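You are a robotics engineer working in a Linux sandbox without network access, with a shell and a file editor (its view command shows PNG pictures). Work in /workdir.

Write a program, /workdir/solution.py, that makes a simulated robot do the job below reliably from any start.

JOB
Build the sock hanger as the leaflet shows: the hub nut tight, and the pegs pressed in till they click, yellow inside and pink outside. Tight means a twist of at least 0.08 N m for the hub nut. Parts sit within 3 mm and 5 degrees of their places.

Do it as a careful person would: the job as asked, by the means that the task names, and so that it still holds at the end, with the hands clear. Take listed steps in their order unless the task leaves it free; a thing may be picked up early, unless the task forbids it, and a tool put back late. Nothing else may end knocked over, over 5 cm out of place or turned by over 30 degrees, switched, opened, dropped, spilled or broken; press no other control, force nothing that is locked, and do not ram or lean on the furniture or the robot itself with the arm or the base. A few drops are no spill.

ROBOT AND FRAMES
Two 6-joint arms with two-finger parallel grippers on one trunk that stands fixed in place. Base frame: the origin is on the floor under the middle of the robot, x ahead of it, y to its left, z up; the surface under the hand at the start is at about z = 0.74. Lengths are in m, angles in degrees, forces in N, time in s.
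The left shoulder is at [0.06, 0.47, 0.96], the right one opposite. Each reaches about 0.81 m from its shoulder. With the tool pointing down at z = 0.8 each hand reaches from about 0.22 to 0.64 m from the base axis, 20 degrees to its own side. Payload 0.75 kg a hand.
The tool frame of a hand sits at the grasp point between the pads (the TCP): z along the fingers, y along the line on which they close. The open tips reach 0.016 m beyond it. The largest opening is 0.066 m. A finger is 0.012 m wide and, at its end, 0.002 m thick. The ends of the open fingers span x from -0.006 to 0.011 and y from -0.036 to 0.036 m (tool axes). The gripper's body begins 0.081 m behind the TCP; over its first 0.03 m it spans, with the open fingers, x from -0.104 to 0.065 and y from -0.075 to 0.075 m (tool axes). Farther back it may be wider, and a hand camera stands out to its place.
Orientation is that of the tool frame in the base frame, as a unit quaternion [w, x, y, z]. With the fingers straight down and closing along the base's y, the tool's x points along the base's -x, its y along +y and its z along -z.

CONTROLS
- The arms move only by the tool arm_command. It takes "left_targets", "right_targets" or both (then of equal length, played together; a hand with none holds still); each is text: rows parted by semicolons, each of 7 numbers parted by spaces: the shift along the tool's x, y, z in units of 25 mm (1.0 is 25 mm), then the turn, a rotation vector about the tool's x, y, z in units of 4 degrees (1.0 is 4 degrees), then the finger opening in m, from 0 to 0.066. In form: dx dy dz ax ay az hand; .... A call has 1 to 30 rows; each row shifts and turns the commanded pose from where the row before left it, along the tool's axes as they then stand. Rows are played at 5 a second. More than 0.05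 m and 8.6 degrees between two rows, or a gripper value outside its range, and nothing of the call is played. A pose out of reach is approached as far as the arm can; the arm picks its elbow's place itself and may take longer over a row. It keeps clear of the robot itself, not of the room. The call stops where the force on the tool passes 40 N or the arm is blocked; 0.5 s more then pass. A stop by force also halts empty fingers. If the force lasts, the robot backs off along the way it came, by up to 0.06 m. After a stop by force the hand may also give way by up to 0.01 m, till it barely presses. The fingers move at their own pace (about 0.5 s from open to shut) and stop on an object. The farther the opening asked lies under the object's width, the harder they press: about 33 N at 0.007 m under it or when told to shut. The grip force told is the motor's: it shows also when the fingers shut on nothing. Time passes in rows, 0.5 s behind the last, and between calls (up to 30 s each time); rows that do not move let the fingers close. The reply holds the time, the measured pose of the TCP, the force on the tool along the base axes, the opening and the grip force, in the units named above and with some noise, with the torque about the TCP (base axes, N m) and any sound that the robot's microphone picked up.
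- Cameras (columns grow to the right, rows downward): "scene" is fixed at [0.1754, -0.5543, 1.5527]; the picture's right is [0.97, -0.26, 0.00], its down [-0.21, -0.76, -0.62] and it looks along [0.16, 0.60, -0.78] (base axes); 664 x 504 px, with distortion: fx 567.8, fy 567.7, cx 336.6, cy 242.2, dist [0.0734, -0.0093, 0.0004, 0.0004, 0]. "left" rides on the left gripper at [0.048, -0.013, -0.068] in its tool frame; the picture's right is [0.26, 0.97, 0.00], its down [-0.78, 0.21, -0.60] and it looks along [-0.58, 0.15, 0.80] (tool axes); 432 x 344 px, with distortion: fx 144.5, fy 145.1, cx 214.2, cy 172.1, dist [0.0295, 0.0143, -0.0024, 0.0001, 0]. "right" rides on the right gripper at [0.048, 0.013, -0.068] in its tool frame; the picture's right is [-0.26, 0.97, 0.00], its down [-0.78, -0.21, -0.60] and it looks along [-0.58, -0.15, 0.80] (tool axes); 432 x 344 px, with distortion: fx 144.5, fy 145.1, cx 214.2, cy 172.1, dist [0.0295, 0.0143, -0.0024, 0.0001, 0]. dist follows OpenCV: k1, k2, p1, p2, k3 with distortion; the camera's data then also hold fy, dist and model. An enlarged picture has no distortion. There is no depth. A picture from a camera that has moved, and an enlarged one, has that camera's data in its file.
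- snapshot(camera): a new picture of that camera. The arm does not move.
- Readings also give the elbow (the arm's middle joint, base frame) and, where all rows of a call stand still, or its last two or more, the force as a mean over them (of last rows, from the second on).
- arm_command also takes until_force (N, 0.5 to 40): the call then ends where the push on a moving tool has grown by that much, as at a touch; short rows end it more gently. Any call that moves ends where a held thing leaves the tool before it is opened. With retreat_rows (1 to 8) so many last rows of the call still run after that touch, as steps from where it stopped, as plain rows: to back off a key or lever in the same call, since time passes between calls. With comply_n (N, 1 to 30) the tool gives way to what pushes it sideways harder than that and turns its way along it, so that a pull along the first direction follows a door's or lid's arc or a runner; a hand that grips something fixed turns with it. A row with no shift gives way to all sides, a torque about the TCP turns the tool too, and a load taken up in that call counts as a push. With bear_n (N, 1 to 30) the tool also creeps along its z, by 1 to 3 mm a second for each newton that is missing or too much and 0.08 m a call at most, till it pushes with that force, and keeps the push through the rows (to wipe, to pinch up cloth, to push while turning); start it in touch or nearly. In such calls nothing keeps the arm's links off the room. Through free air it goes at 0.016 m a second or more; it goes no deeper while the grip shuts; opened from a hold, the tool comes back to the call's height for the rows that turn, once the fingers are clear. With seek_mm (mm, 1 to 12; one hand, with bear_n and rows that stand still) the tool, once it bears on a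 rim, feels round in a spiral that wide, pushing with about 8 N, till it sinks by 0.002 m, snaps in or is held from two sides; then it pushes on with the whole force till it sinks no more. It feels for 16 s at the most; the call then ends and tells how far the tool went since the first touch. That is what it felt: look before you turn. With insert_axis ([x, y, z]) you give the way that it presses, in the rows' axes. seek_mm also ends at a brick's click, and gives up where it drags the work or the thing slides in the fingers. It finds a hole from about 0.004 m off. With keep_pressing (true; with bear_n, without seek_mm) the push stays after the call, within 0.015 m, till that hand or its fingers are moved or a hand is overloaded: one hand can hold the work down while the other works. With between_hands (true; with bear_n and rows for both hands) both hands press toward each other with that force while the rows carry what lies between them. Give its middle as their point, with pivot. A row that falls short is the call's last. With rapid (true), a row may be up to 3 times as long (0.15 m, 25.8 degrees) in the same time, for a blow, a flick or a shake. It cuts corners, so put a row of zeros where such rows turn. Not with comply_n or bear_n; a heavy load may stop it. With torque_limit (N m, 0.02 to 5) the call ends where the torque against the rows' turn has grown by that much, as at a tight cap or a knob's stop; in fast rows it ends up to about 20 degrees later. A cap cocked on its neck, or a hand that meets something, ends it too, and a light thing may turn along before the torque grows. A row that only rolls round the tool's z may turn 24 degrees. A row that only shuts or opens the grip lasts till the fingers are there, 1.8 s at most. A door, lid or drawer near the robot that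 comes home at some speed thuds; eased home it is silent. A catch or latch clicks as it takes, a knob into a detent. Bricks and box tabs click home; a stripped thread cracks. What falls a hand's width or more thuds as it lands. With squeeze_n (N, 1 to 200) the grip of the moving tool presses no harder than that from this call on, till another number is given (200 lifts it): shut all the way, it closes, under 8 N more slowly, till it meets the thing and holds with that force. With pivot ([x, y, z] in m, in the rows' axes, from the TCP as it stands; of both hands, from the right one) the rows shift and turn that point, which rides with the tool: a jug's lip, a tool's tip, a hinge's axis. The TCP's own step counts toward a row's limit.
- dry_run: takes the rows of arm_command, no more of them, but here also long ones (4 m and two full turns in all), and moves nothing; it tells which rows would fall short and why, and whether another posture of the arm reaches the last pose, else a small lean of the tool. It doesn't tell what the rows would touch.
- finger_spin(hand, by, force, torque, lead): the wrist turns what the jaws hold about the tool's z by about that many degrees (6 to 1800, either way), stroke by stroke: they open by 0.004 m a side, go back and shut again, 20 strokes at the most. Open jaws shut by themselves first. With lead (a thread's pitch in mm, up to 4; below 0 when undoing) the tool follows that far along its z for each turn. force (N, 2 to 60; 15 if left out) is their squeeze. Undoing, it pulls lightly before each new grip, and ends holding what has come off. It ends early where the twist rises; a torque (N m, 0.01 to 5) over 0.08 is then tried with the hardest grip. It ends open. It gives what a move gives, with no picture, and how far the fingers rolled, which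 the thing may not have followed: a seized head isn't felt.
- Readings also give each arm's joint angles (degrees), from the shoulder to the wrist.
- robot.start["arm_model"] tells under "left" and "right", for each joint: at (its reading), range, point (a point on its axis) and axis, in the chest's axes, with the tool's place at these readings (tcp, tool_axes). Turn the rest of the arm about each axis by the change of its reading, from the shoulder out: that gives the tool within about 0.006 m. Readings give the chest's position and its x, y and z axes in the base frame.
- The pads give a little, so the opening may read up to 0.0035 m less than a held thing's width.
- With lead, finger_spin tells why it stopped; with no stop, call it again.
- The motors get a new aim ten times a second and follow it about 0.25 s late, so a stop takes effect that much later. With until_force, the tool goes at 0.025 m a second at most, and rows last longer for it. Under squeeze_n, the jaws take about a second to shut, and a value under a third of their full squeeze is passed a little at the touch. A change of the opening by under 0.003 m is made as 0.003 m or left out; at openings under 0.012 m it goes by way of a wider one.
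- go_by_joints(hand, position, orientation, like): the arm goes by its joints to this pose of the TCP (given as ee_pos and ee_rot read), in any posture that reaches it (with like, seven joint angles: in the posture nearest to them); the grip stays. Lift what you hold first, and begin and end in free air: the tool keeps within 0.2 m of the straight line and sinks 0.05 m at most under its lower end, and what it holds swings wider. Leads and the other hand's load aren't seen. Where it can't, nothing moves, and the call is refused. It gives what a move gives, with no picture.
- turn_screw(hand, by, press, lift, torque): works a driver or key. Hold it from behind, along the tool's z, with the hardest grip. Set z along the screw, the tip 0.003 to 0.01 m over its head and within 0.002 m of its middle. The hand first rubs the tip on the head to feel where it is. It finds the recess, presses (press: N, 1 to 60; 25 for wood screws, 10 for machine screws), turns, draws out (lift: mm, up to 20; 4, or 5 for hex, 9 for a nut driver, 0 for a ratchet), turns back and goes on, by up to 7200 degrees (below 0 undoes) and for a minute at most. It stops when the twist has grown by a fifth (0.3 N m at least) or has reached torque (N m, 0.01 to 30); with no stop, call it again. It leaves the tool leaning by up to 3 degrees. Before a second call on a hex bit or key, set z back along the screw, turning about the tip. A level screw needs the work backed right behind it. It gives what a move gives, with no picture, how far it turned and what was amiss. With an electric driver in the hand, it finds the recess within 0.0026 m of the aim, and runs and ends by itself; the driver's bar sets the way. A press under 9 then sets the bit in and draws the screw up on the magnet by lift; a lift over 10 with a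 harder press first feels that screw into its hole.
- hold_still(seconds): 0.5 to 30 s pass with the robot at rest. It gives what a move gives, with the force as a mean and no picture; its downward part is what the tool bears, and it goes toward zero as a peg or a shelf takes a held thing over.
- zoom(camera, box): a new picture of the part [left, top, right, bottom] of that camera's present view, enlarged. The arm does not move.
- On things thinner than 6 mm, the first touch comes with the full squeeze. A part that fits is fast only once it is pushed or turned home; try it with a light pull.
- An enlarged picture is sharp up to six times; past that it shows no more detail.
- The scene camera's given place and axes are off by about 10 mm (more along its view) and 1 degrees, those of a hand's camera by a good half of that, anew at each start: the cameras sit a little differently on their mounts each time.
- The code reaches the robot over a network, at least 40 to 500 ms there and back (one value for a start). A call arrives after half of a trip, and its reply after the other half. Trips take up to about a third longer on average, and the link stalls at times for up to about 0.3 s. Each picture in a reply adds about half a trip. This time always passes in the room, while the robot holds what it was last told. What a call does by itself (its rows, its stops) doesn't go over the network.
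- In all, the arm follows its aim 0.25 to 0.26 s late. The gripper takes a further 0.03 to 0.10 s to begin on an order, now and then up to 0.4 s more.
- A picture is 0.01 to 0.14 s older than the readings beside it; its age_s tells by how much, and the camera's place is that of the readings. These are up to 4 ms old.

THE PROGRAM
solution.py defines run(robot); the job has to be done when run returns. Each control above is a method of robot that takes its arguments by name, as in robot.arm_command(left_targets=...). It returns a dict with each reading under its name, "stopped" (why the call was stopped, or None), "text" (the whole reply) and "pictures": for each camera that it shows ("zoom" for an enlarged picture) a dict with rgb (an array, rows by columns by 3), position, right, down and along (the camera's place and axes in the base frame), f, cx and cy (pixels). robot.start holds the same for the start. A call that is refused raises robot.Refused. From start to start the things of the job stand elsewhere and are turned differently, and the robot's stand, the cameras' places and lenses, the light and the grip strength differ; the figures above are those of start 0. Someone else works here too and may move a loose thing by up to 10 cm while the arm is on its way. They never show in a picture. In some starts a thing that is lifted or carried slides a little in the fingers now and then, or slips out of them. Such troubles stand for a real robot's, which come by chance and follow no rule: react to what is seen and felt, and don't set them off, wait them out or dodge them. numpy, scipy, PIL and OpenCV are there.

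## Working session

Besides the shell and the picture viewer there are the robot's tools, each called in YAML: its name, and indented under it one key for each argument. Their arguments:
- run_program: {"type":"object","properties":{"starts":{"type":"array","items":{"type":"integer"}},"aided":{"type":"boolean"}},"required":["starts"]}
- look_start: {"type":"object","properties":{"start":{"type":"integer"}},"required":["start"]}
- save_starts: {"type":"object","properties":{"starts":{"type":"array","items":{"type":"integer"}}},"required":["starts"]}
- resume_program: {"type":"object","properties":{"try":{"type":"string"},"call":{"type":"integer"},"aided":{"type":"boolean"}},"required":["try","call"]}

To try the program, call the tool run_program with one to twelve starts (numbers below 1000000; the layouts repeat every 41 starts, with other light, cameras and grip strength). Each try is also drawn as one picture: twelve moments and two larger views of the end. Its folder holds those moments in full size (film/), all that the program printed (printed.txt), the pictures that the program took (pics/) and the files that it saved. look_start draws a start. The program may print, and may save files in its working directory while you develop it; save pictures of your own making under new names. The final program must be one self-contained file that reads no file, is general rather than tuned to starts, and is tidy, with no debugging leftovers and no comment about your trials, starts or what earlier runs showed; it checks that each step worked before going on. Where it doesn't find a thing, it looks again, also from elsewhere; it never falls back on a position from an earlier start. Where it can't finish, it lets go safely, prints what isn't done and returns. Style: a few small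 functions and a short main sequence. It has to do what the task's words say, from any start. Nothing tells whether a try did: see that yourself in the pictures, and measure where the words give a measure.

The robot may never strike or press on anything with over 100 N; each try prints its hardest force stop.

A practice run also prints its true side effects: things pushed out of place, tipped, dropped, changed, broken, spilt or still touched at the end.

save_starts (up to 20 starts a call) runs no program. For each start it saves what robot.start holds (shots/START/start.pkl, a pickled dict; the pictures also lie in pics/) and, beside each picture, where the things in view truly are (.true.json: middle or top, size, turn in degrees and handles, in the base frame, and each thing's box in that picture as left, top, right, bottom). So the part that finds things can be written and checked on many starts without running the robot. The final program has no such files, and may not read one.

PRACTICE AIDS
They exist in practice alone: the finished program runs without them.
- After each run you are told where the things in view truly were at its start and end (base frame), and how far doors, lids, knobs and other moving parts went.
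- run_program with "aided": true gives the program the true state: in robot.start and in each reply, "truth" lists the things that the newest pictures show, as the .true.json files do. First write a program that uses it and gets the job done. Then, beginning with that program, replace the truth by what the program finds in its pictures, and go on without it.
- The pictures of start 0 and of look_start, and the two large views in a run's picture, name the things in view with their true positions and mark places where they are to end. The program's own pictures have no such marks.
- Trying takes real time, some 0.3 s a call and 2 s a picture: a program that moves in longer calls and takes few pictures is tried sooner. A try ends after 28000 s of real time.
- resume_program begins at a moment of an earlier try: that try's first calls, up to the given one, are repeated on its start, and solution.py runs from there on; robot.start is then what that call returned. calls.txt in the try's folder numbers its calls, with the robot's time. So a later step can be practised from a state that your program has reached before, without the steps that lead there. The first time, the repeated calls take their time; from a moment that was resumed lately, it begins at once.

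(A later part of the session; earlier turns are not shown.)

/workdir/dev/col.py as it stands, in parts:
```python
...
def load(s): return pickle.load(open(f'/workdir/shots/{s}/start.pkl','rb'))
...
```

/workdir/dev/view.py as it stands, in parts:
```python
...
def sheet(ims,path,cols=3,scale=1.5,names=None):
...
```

View /workdir/dev/a.png

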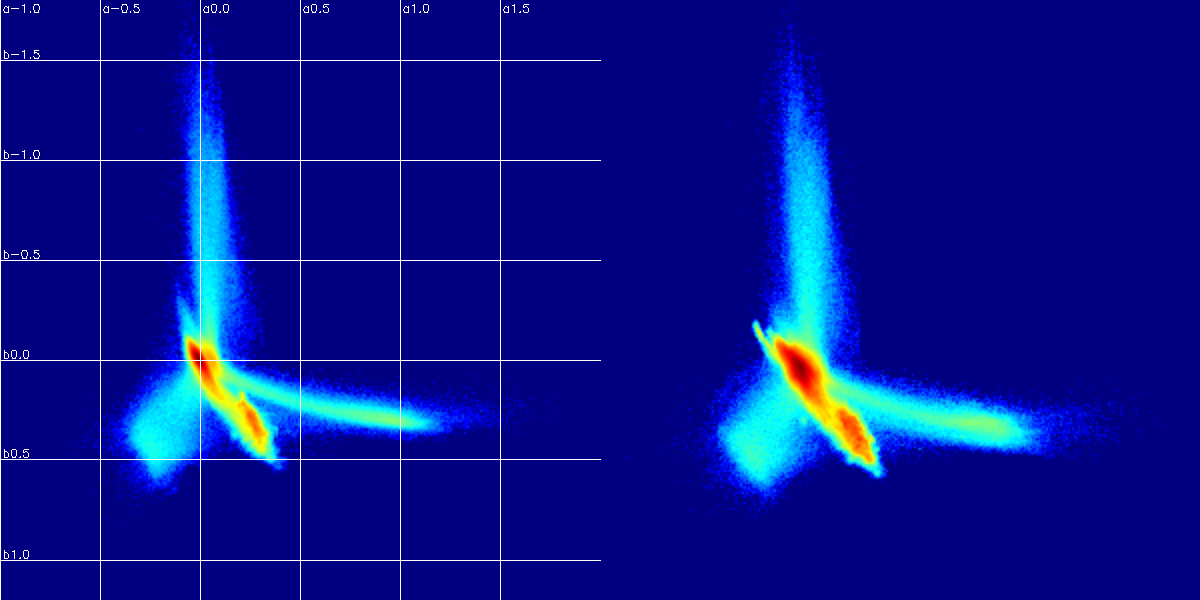

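```bash
cd /workdir; ls; ls dev runs; cat dev/lib0.py
```

```text
dev
pics
runs
shots
solution.py
start0
dev:
Varm.pkl
Vhub.pkl
Vpeg.pkl
a.png
arm1.pkl
arm2.pkl
arm3.pkl
b.png
c1.py
col.py
e1.py
e2.py
e3.py
hub1.pkl
hub2.pkl
hub3.pkl
j1.py
lay.py
lib0.py
m0.png
m1.png
m12.png
m18.png
m6.png
maps.py
mont.py
trk.py
v.py
view.py

runs:
002_start1
004_start16
005_start16
006_start16
007_start16
import numpy as np, cv2, pickle, time
from scipy.spatial.transform import Rotation as Rot
np.set_printoptions(precision=4,suppress=True,linewidth=200)
def quat(q): return Rot.from_quat([q[1],q[2],q[3],q[0]])
DOWN=quat([0,0,1,0])
def down(yaw): # tool x points along yaw
    return Rot.from_euler('z',yaw-180,degrees=True)*DOWN
def proj(p,X):
    d=np.array(X)-p['position']
    z=d@p['along']
    return p['cx']+p['f']*(d@p['right'])/z,p['cy']+p['f']*(d@p['down'])/z
class B:
    def __init__(s,robot):
        s.robot=robot; s.r=robot.start; s.g={'left':.066,'right':.066}; s.log=[]; s.k=0
    def pose(s,h): return np.array(s.r[h+'_ee_pos']),quat(s.r[h+'_ee_rot'])
    def cmd(s,h,rows,**kw):
        txt=';'.join(' '.join('%.4f'%v for v in r) for r in rows)
        s.r=s.robot.arm_command(**{h+'_targets':txt},**kw)
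        s.log.append((h,rows,{k:v for k,v in s.r.items() if k not in('pictures',)}))
        if s.r['stopped']: print('STOP',s.r['stopped'])
        return s.r
    def rel(s,h,d,rv=(0,0,0),n=1,**kw):
        p0,R0=s.pose(h); rv=np.array(rv,float)/n; Rc=R0; out=[]
        for i in range(n):
            out.append([*(Rc.inv().apply(np.array(d,float)/n)/.025),*(np.degrees(rv)/4),s.g[h]]); Rc=Rc*Rot.from_rotvec(rv)
        return s.cmd(h,out,**kw)
    def go(s,h,P,R,step=.025,it=1,**kw):
        for _ in range(it):
            p0,R0=s.pose(h); rv=(R0.inv()*R).as_rotvec(); d=np.array(P)-p0
            n=int(min(30,max(1,np.ceil(np.linalg.norm(d)/step),np.ceil(np.degrees(np.linalg.norm(rv))/7))))
            s.rel(h,d,rv,n,**kw)
        return s.r
    def show(s,h,tag=''):
        r=s.r; print(tag,r['clock'],r[h+'_ee_pos'],r[h+'_ee_rot'],'F',r[h+'_contact_force'],'T',r[h+'_ft_torque'],'gap',r[h+'_finger_gap'],r[h+'_finger_force'],r[h+'_joint angles'])
    def snap(s,c):
        r=s.robot.snapshot(camera=c); return r['pictures'][c]
    def zoom(s,c,box):
        return s.robot.zoom(camera=c,box=[int(round(v)) for v in box])['pictures']['zoom']
    def zoomat(s,c,p,X,half):
        u,v=proj(p,X); H,W=p['rgb'].shape[:2]; hx=half; hy=half*H/W
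        u=np.clip(u,hx,W-hx); v=np.clip(v,hy,H-hy)
        return s.zoom(c,[u-hx,v-hy,u+hx,v+hy])
class Kin:
    def __init__(s,start,h):
        m=start['arm_model'][h]; k=[0,1,3,4,5,6]; s.k=k
        s.at=np.radians(m['at'])[k]; s.pt=np.array(m['point'])[k]+start['chest position']; s.ax=np.array(m['axis'])[k]
        s.ax/=np.linalg.norm(s.ax,axis=1)[:,None]
        s.tcp=np.array(m['tcp'])+start['chest position']; s.R=Rot.from_matrix(np.array(m['tool_axes']).T)
        s.rng=np.radians(m['range'])[k]
    def fk(s,q):
        R=np.eye(3); t=np.zeros(3); A=[];P=[]
        for i in range(6):
            A.append(R@s.ax[i]); P.append(R@s.pt[i]+t)
            Ri=cv2.Rodrigues(s.ax[i]*(q[i]-s.at[i]))[0]
            t=t+R@(s.pt[i]-Ri@s.pt[i]); R=R@Ri
        p=R@s.tcp+t; A=np.array(A)
        return p,Rot.from_matrix(R)*s.R,np.vstack([np.cross(A,p-np.array(P)).T,A.T])
    def ik(s,p,R,q):
        q=np.array(q,float)
        for _ in range(20):
            p0,R0,J=s.fk(q); e=np.r_[p-p0,(R*R0.inv()).as_rotvec()]
            if np.abs(e).max()<1e-6: break
            q+=np.linalg.solve(J.T@J+1e-7*np.eye(6),J.T@e)
        return q
def wrap(a): return (a+180)%360-180
SH={'left':np.array([.06,.47]),'right':np.array([.06,-.47])}
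def azim(h,p): return np.degrees(np.arctan2(*(np.array(p[:2])-SH[h])[::-1]))
def split(R):
    z=R.apply([0,0,-1.]); ax=np.cross([0,0,1.],z); n=np.linalg.norm(ax)
    lean=ax/max(n,1e-9)*np.arctan2(n,z[2]); x=(Rot.from_rotvec(-lean)*R).apply([1.,0,0])
    return np.degrees(np.arctan2(x[1],x[0])),lean
def go2(s,h,P,R,step=.03,it=1,**kw):
    for _ in range(it):
        p0,R0=s.pose(h); P=np.array(P,float); y0,l0=split(R0); y1,l1=split(R)
        a0,a1=azim(h,p0),azim(h,P); r0=wrap(y0-a0-180); r1=np.clip(wrap(y1-a1-180),-172,172)
        dy=r1+a1-r0-a0
        n=int(max(1,np.ceil(np.linalg.norm(P-p0)/step),np.ceil((abs(dy)+np.degrees(np.linalg.norm(l1-l0)))/8)))
        rows=[];pc,Rc=p0,R0
        for t in np.arange(1,n+1)/n:
            p=p0+t*(P-p0); Rn=Rot.from_rotvec(l0+t*(l1-l0))*down(y0+t*dy)
            rows.append([*(Rc.inv().apply(p-pc)/.025),*(np.degrees((Rc.inv()*Rn).as_rotvec())/4),s.g[h]]); pc,Rc=p,Rn
        for i in range(0,n,30): s.cmd(h,rows[i:i+30],**kw)
    return s.r
B.go=go2
def ground(p,u,v,z):
    d=p['along']+p['right']*(u-p['cx'])/p['f']+p['down']*(v-p['cy'])/p['f']
    return p['position']+d*(z-p['position'][2])/d[2]
```

```bash
cd /workdir; cat dev/trk.py; cat dev/view.py; cat dev/e3.py
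```

```text
import numpy as np, cv2, pickle
from scipy.spatial import ConvexHull
from scipy.spatial.transform import Rotation as Rot
np.set_printoptions(precision=4,suppress=True,linewidth=200)
MM=.001
def pose(R=np.eye(3),p=(0,0,0)):
    T=np.eye(4);T[:3,:3]=R;T[:3,3]=p;return T
def rotv(v): return cv2.Rodrigues(np.array(v,float))[0]
def rotz(a): return rotv([0,0,np.radians(a)])
def app(T,P): return np.asarray(P)@T[:3,:3].T+T[:3,3]
inv=np.linalg.inv
def ring(r,z,x=0,y=0,n=24):
    a=np.arange(n)*2*np.pi/n
    return np.c_[x+r*np.cos(a),y+r*np.sin(a),np.full(n,z)]
def cyl(r,z0,z1,x=0,y=0): return np.vstack([ring(r,z0,x,y),ring(r,z1,x,y)])
def prism(poly,z0,z1): return np.array([(x,y,z) for x,y in poly for z in(z0,z1)])
def camT(p): 
    R=Rot.from_matrix(np.c_[p['right'],p['down'],p['along']]).as_matrix()
    return pose(R,p['position'])
class Model:
    """convex solids and flat loops, mm"""
    def __init__(s,solids,loops=(),step=1.5):
        s.planes=[];E=[]
        for k,V in enumerate(solids):
            V=np.array(V,float);H=ConvexHull(V);s.planes.append(np.unique(H.equations.round(5),axis=0))
            for i,(tri,nb) in enumerate(zip(H.simplices,H.neighbors)):
                for j in range(3):
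                    n1,n2=H.equations[i,:3],H.equations[nb[j],:3]
                    if nb[j]>i and n1@n2<.9999: E.append((*V[np.delete(tri,j)],n1,n2,k))
        for L in loops:
            for a,b in zip(L,np.roll(L,1,0)): E.append((a,b,np.array([0,0,1.]),np.array([0,0,1.]),-1))
        rows=[]
        for a,b,n1,n2,k in E:
            l=np.linalg.norm(b-a);n=max(1,int(round(l/step)))
            for t in(np.arange(n)+.5)/n: rows.append([*(a+t*(b-a)),*((b-a)/l),*n1,*n2,k])
        D=np.array(rows);keep=np.ones(len(D),bool)
        for k,pl in enumerate(s.planes):
            keep&=~(((D[:,:3]@pl[:,:3].T+pl[:,3]).max(1)<.05)&(D[:,12]!=k)&(D[:,12]>=0))
        D=D[keep];s.P=D[:,:3]*MM;s.T=D[:,3:6];s.n1=D[:,6:9];s.n2=D[:,9:12];s.k=D[:,12]
        s.crease=((s.n1*s.n2).sum(1)<.8)|(s.k<0)
    def hides(s,P,eye,margin=-.15):
        P=P/MM;d=eye/MM-P;hit=np.zeros(len(P),bool)
        for pl in s.planes:
            h=P@pl[:,:3].T+pl[:,3]-margin;r=d@pl[:,:3].T;t=-h/np.where(np.abs(r)<1e-9,1e-9,r)
            hit|=np.where(r<0,t,0).max(1).clip(0)<np.where(r>=0,t,1).min(1).clip(None,1)
        return hit
    def visible(s,T,others=()):
        eye=inv(T)[:3,3];v=eye-s.P;f1=(v*s.n1).sum(1)>0;f2=(v*s.n2).sum(1)>0
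        i=np.flatnonzero((s.crease&(f1|f2))|(f1!=f2));i=i[~s.hides(s.P[i],eye)]
        for m,To in others: i=i[~m.hides(app(inv(To)@T,s.P[i]),inv(To)[:3,3],.7)]
        return i
def pix(p,X): return np.c_[p['cx']+p['f']*X[:,0]/X[:,2],p['cy']+p['f']*X[:,1]/X[:,2]]
def prep(p):
    if 'im' not in p: p['im']=cv2.GaussianBlur(p['rgb'].astype(np.float32),(0,0),.7)
    return p['im']
def edges(p,X,Tn,reach):
    im=prep(p);u=pix(p,X);t=pix(p,X+Tn*1e-4)-u;t/=np.linalg.norm(t,axis=1)[:,None]+1e-12;n=np.c_[-t[:,1],t[:,0]]
    o=np.arange(-np.ceil(reach)-2,np.ceil(reach)+2.1,.5);prof=0
    for w in(-1,0,1):
        g=(u[:,None]+w*t[:,None]+o[None,:,None]*n[:,None]).astype(np.float32)
        prof=prof+cv2.remap(im,g[...,0],g[...,1],cv2.INTER_LINEAR,borderMode=cv2.BORDER_REPLICATE)/3
    G=np.linalg.norm(prof[:,2:]-prof[:,:-2],axis=2);o=o[2:-2]
    a,c,b=G[:,:-2],G[:,1:-1],G[:,2:];peak=(c>a)&(c>=b)&(c>4)
    sc=np.where(peak,np.sqrt(np.minimum(c,60))*np.exp(-.5*(o/reach)**2*1.5),0);j=sc.argmax(1);r=np.arange(len(u))
    a,c,b=a[r,j],c[r,j],b[r,j];off=o[j]+.25*(a-b)/np.minimum(a-2*c+b,-1e-6)
    H,W=im.shape[:2];ins=(u>2).all(1)&(u[:,0]<W-3)&(u[:,1]<H-3)&(X[:,2]>.01)
    return u,n,np.where(sc[r,j]>0,off,0),np.where(ins&(sc[r,j]>0),np.minimum(c,30)/30,0),ins
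def track(p,m,T,others=(),reaches=(12,8,5,3,2,2),prior=None):
    T=T.copy()
    for reach in reaches:
        i=m.visible(T,others);X=app(T,m.P[i]);u,n,off,w0,ins=edges(p,X,m.T[i]@T[:3,:3].T,reach);tgt=((u*n).sum(1)+off)
        for it in range(4):
            X=app(T,m.P[i]);r=tgt-(pix(p,X)*n).sum(1);w=w0/(1+(r/(reach*.25))**2)**(2 if it else 1)
            g=p['f']/X[:,2:]*np.c_[n,-(n*X[:,:2]).sum(1)/X[:,2]];J=np.c_[g,np.cross(X-T[:3,3],g)]
            A=J.T@(J*w[:,None]);d=np.linalg.solve(A+np.diag([1e6]*3+[1e3]*3)*reach/2,J.T@(w*r))
            T=pose(rotv(d[3:])@T[:3,:3],T[:3,3]+d[:3])
    return T,float(((np.abs(r)<1)&(w0>0)).sum()/max(1,ins.sum()))
def draw(p,items,s=2):
    im=cv2.resize(p['rgb'],None,fx=s,fy=s,interpolation=cv2.INTER_CUBIC)
    for k,(m,T) in enumerate(items):
        X=app(T,m.P[m.visible(T,items[:k]+items[k+1:])])
        for u in pix(p,X[X[:,2]>.01]): cv2.circle(im,tuple(int(round(a*16)) for a in (u+.5)*s-.5),16,[(255,0,0),(0,0,255),(0,200,0)][k%3],-1,cv2.LINE_AA,4)
    return im
def hub_model(td=4,rp=3.3,Rp=28,zp=15,ch=.8,zw=16,Ro=42,xo=40,yo=13,xi=31,yi=4,rpost=8,zpost=16,rt=5.5,zt=31,step=1.5):
    S=[cyl(43,0,td),cyl(rpost,td,zpost),cyl(rt,zpost,zt-1)]
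    for k in range(6):
        S.append(cyl(rp,td,zp-ch,Rp)@rotz(60*k).T)
        S.append(prism([(Ro,0),(xo,yo),(xi,yi),(xi,-yi),(xo,-yo)],td,zw)@rotz(60*k+30).T)
    return Model(S,step=step)
def arm_model(L=110,M=52,r0=9,r1=8,w=5.5,zs=4,xs=20,rh0=4,rh1=4.5,H=16,step=1.5):
    S=[cyl(r0,zs,H),cyl(r1,0,H,M),cyl(r1,0,H,L),prism([(0,w),(0,-w),(xs+1,w),(xs+1,-w)],zs,H),prism([(xs,w),(xs,-w),(L,w),(L,-w)],0,H)]
    return Model(S,[ring(rh0,H),ring(rh1,H,M),ring(rh1,H,L)],step)
from scipy.optimize import least_squares
def seed(p,T,P,U,w=3):
    def mk(x): return pose(rotv(x[3:])@T[:3,:3],T[:3,3]+x[:3])
    r=least_squares(lambda x:np.r_[(pix(p,app(mk(x),np.array(P)*MM))-U).ravel(),w*x[3:]*10],np.zeros(6));return mk(r.x),np.abs(r.fun).max()
def fitdims(make,par,views,free,rounds=(5,4,3,3,2,2,2,1.5)):
    """views: list of [pic,T]"""
    from scipy.spatial import cKDTree
    par=dict(par)
    for reach in rounds:
        m=make(**par,step=1.);dm=[make(**{**par,k:par[k]+.02},step=.25) for k in free];rows=[];rs=[];ws=[]
        D=[]
        for q in dm:
            tr=cKDTree(np.c_[q.P/MM,np.abs(q.T)*2]);j=tr.query(np.c_[m.P/MM,np.abs(m.T)*2])[1];d=q.P[j]-m.P;d-=(d*q.T[j]).sum(1)[:,None]*q.T[j]
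            d[np.linalg.norm(d,axis=1)>.06*MM]=0;D.append(d/.02)
        for v,(p,T) in enumerate(views):
            i=m.visible(T);X=app(T,m.P[i]);u,n,off,w0,ins=edges(p,X,m.T[i]@T[:3,:3].T,reach)
            dark=cv2.dilate((prep(p).max(2)<85).astype(np.uint8)*cv2.morphologyEx((prep(p).max(2)<85).astype(np.uint8),cv2.MORPH_OPEN,np.ones((15,15),np.uint8)),np.ones((5,5),np.uint8)) if make.__name__!='finger_model' else np.zeros(p['rgb'].shape[:2])
            uu=np.clip(u.round().astype(int),0,[p['rgb'].shape[1]-1,p['rgb'].shape[0]-1])
            if make.__name__ in('hub_model','nut_model'): w0=w0*(1-dark[uu[:,1],uu[:,0]])
            g=p['f']/X[:,2:]*np.c_[n,-(n*X[:,:2]).sum(1)/X[:,2]];J=np.zeros((len(i),len(free)+6*len(views)))
            for k,d in enumerate(D): J[:,k]=(g*(d[i]@T[:3,:3].T)).sum(1)
            J[:,len(free)+6*v:len(free)+6*v+6]=np.c_[g*MM,np.cross(X-T[:3,3],g)*.01];rows.append(J);rs.append(off);ws.append(w0)
        J=np.vstack(rows);r=np.concatenate(rs);w0=np.concatenate(ws);d=np.zeros(J.shape[1])
        for it in range(8):
            e=r-J@d;w=w0/(1+(e/(reach*.3))**2)**(2 if it>2 else 1);d=np.linalg.solve(J.T@(J*w[:,None])+np.eye(len(d))*1.,J.T@(w*r))
        for k,n_ in enumerate(free): par[n_]+=d[k]
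        for v,vw in enumerate(views):
            x=d[len(free)+6*v:][:6];vw[1]=pose(rotv(x[3:]*.01)@vw[1][:3,:3],vw[1][:3,3]+x[:3]*MM)
    print({k:round(float(v),2) for k,v in par.items()},'inl',(np.abs(e)<.7)[w0>0].mean().round(2),np.median(np.abs(e)[w0>0]).round(2))
    return par
def peg_model(w=6,hc=4,x0=8,z1=30,x1=6,z2=46,x2=7.5,x3=4,H=64,step=1.5):
    pr=[(hc,x0),(z1,x1),(z2,x2),(H,x3)]
    S=[cyl(9,0,hc)]+[[(sx*x,sy*w,z) for z,x in pr[k:k+2] for sx in(1,-1) for sy in(1,-1)] for k in range(3)]
    return Model(S,step=step)
def nut_model(R=36,t=3,r=14,H=18,rh=6,step=1.5):
    return Model([np.vstack([ring(R,0,n=40),ring(R,t,n=40)]),cyl(r,t,H)],[ring(rh,H)],step)
def finger_model(xf=8,xb=-3,t=2,sf=.3,sb=.3,so=.3,zt=16,step=1.5):
    S=[]
    for s in(1,-1):
        S.append([(x,s*(33+y),zt-d) for d in(0,25) for x in(xf+sf*d,xb-sb*d) for y in(0,t+so*d)])
    return Model(S,step=step)
def peg_model(w=6,rc=8,hc=4,x0=8,z1=30,x1=6,z2=46,x2=7.5,x3=4,H=64,step=1.5):
    pr=[(hc,x0),(z1,x1),(z2,x2),(H,x3)]
    S=[cyl(rc,0,hc)]+[[(sx*x,sy*w,z) for z,x in pr[k:k+2] for sx in(1,-1) for sy in(1,-1)] for k in range(3)]
    return Model(S,step=step)
def finger_solids(g,xf=4.9,t=2,sf=.3,sb=.3,so=.3,sf2=0,L=30):
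    return [[(x,s*(g/2+y),-d) for d in(0,L) for y,e in((0,0),(t+so*d,sf2*d)) for x in(xf+sf*d+e,-xf-sb*d)] for s in(1,-1)]
def finger_solids(g,xf=4.9,t=2,sf=.3,sb=.3,so=.3,sfo=0.3,si=0,sib=0,L=30):
    return [[(x,s*(g/2+y),-d) for d in(0,L) for x,y in((xf+sf*d,si*d),(xf+sfo*d,t+so*d),(-xf-sb*d,sib*d),(-xf-sb*d,t+so*d))] for s in(1,-1)]
import sys,pickle,cv2,numpy as np
def sheet(ims,path,cols=3,scale=1.5,names=None):
    out=[]
    for k,i in enumerate(ims):
        i=cv2.resize(np.ascontiguousarray(i),(int(432*scale),int(344*scale)),interpolation=cv2.INTER_CUBIC)
        if names: cv2.putText(i,str(names[k]),(5,20),0,.6,(0,0,255),2)
        out.append(i)
    while len(out)%cols: out.append(np.zeros_like(out[0]))
    cv2.imwrite(path,np.vstack([np.hstack(out[i:i+cols]) for i in range(0,len(out),cols)])[:,:,::-1])
def run(robot):
    b=B(robot); S={}
    nut=ground(robot.start['pictures']['scene'],319,292,.755); print(nut)
    def look(h,name,X,yaw,back,z,half,tilt=0):
        R=down(yaw)*Rot.from_euler('y',tilt,degrees=True)
        P=np.array([X[0]+back*np.cos(np.radians(yaw)),X[1]+back*np.sin(np.radians(yaw)),z])
        b.go(h,P,R,it=2); p=b.snap(h); z=b.zoomat(h,p,X,half); S[name]=(p,z,dict(b.r)); b.show(h,name)
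    b.go('left',[0.321,0.35,0.95],down(180))
    h='right'
    b.go(h,[0.45,-0.3,0.90],down(180))
    K=Kin(robot.start,h)
    for j in (0,3,4,2):
        q=np.radians(b.r[h+'_joint angles'])[K.k]; J=K.fk(q)[2]; out=[]
        for i in range(26):
            st=np.radians(.5 if i==0 else .03); p0,R0=b.pose(h)
            b.rel(h,J[:3,j]*st,R0.inv().apply(J[3:,j]*st))
            out.append(np.degrees((b.pose(h)[0]-p0)@J[:3,j]/(J[:3,j]@J[:3,j])))
        print('J',j,np.round(out,2))
    peg=np.array([0.443,-0.256,0.79])
    b.rel(h,[0,0,.02],n=3)
    look(h,'peg1',peg,50,0.0,0.85,60)
    b.rel(h,[0,0,.03],n=3)
    peg=np.array([0.355,-0.303,0.79])
    look(h,'peg4',peg,-62,0.0,0.85,60)
    b.go(h,[peg[0]+.08*np.cos(np.radians(-62)),peg[1]+.08*np.sin(np.radians(-62)),.85],down(-62))
    look(h,'peg5',peg,-62,0.08,0.79,55)
    b.rel(h,[0,0,.1],n=4)
    b.go(h,[peg[0]+.08*np.cos(np.radians(208)),peg[1]+.08*np.sin(np.radians(208)),.88],down(208))
    look(h,'peg6',peg,208,0.08,0.80,55)
    b.rel(h,[0,0,.1],n=4)
    b.go(h,[nut[0],nut[1],0.89],down(0))
    look(h,'nut1',nut,0,-0.03,0.80,90)
    look(h,'nut2',nut,0,0.09,0.77,55)
    b.rel(h,[0,0,.1],n=4)
    b.go(h,[0.35,-0.4,0.95],down(180))
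    h='left'
    hub=np.array([t['centre'] for t in robot.snapshot(camera='scene')['truth'] if 'hub' in t['name']][0])-[.011,.046,0]
    look(h,'hub1',hub,180,-0.02,0.80,100)
    look(h,'hub2',hub,120,0.07,0.79,65)
    look(h,'hub3',hub,150,0.12,0.77,55)
    pickle.dump(S,open('S.pkl','wb'))
```

View /workdir/start0/pics/000_scene.png

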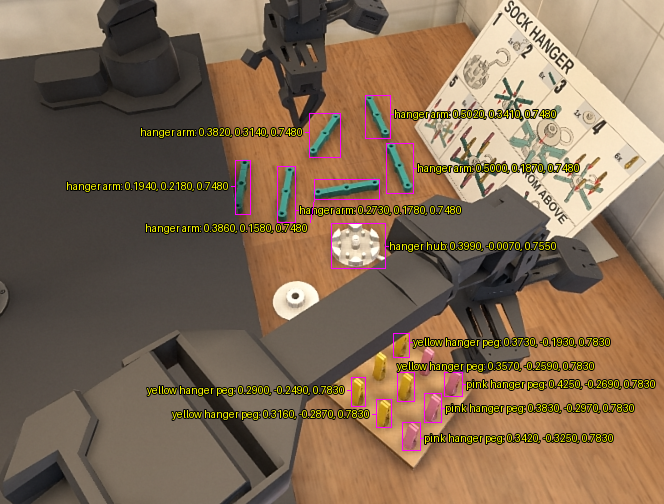

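```bash
cd /workdir; cat > dev/v.py <<'E'
import sys; sys.path.insert(0,'dev')
from view import *
S={**pickle.load(open('runs/006_start16/S.pkl','rb')),**{k+'_':v for k,v in pickle.load(open('runs/007_start16/S.pkl','rb')).items()}}
print(list(S))
ks=list(S)
sheet([S[k][1]['rgb'] for k in ks],'dev/a.png',cols=5,scale=.9,names=ks)
E
python dev/v.py; ls runs/002_start1/pics runs/004_start16/pics; cat shots/0/pics/000_scene.true.json | head -c 1500; python -c "
import pickle;s=pickle.load(open('shots/0/start.pkl','rb'));print(s.keys());print(s['arm_model']['left']);print({k:v for k,v in s['pictures']['left'].items() if k!='rgb'})"
```

```text
['fl66', 'fl40', 'fl20', 'fl0', 'hub1', 'hub2', 'hub3', 'arm1', 'arm2', 'arm3', 'arm4', 'fr66', 'fr40', 'fr20', 'fr0', 'peg1', 'peg2', 'peg3', 'peg4', 'peg5', 'nut1', 'nut2', 'peg1_', 'peg4_', 'peg5_', 'peg6_', 'nut1_', 'nut2_', 'hub1_', 'hub2_', 'hub3_']
runs/002_start1/pics:
000_left.json
000_left.png
000_right.json
000_right.png
000_scene.json
000_scene.png

runs/004_start16/pics:
000_left.json
000_left.png
000_right.json
000_right.png
000_scene.json
000_scene.png
002_scene.json
002_scene.png
003_zoom.json
003_zoom.png
004_zoom.json
004_zoom.png
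005_zoom.json
005_zoom.png
006_zoom.json
006_zoom.png
007_zoom.json
007_zoom.png
008_zoom.json
008_zoom.png
009_zoom.json
009_zoom.png
010_zoom.json
010_zoom.png
012_zoom.json
012_zoom.png
013_zoom.json
013_zoom.png
{"time_s": 0.0, "things": [{"name": "hanger hub", "centre": [0.399, -0.007, 0.755], "size": [0.086, 0.181, 0.032], "yaw": -135.0, "tilt": 0, "foot_top_z": [0.739, 0.771], "box": [331, 223, 385, 268]}, {"name": "hanger arm", "centre": [0.194, 0.218, 0.748], "size": [0.127, 0.018, 0.016], "yaw": -106.0, "tilt": 0, "foot_top_z": [0.74, 0.756], "box": [235, 160, 250, 214]}, {"name": "hanger arm", "centre": [0.273, 0.178, 0.748], "size": [0.127, 0.018, 0.016], "yaw": -109.0, "tilt": 0, "foot_top_z": [0.74, 0.756], "box": [277, 166, 295, 222]}, {"name": "hanger arm", "centre": [0.382, 0.314, 0.748], "size": [0.127, 0.018, 0.016], "yaw": 51.0, "tilt": 0, "foot_top_z": [0.74, 0.756], "box": [309, 113, 340, 157]}, {"name": "hanger arm", "centre": [0.5, 0.187, 0.748], "size": [0.127, 0.018, 0.016], "yaw": 89.0, "tilt": 0, "foot_top_z": [0.74, 0.756], "box": [386, 143, 413, 193]}, {"name": "hanger arm", "centre": [0.502, 0.341, 0.748], "size": [0.127, 0.018, 0.016], "yaw": 91.0, "tilt": 0, "foot_top_z": [0.74, 0.756], "box": [365, 95, 390, 138]}, {"name": "hanger arm", "centre": [0.386, 0.158, 0.748], "size": [0.127, 0.018, 0.016], "yaw": -2.0, "tilt": 0, "foot_top_z": [0.74, 0.756], "box": [314, 179, 379, 199]}, {"name": "yellow hanger peg", "centre": [0.373, -0.193, 0.783], "size": [0.018, 0.018, 0.074], "yaw": 34.0, "tilt": 0, "foot_top_z": [0.746, 0.82], "box": [393, 333, 409, 357]}, {"name": "pink hanger peg", "centre": [0.425, -0.269, 0.783], "size": [0.018, 0.018, 0.074], "yaw": dict_keys(['stopped', 'text', 'clock', 'left_ee_pos', 'left_ee_rot', 'left_contact_force',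 'left_ft_torque', 'left_finger_gap', 'left_finger_force', 'left_joint angles', 'left_elbow', 'right_ee_pos', 'right_ee_rot', 'right_contact_force', 'right_ft_torque', 'right_finger_gap', 'right_finger_force', 'right_joint angles', 'right_elbow', 'chest position', 'chest axes', 'pictures', 'arm_model'])
{'at': [61.9, 26.67, 0.0, 52.15, 0.02, 102.53, 61.57], 'range': [[-175.0, 175.0], [-104.0, 70.0], [0.0, 0.0], [2.0, 178.0], [-175.0, 175.0], [-105.0, 126.0], [-175.0, 175.0]], 'point': [[0.06, 0.47, -0.048], [0.06, 0.47, 0.0], [0.06, 0.47, 0.0], [0.1485, 0.3043, 0.2413], [0.2409, 0.1312, 0.2801], [0.2871, 0.0446, 0.2995], [0.2859, 0.0468, 0.1948]], 'axis': [[0.0, 0.0, -1.0], [0.8821, 0.471, 0.0], [0.0, 0.0, 0.0], [0.8821, 0.471, 0.0], [-0.462, 0.8654, -0.1939], [0.8822, 0.4709, -0.0003], [0.0114, -0.0207, 0.9997]], 'slides': [False, False, False, False, False, False, False], 'tcp': [0.2849, 0.0488, 0.0998], 'tool_axes': [[-0.9999, 0.0049, 0.0107], [0.0051, 0.9998, 0.0206], [-0.0106, 0.0207, -0.9997]]}
{'position': array([0.2373, 0.0349, 1.1285]), 'right': array([-0.2502,  0.9679,  0.0217]), 'down': array([0.7838, 0.1894, 0.5914]), 'along': array([ 0.5683,  0.165 , -0.8062]), 'f': 144.5, 'cx': 214.2, 'cy': 172.1, 'fy': 145.1, 'dist': array([ 0.0295,  0.0143, -0.0024,  0.0001,  0.    ]), 'model': 'radial', 'age_s': 0.018}
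```

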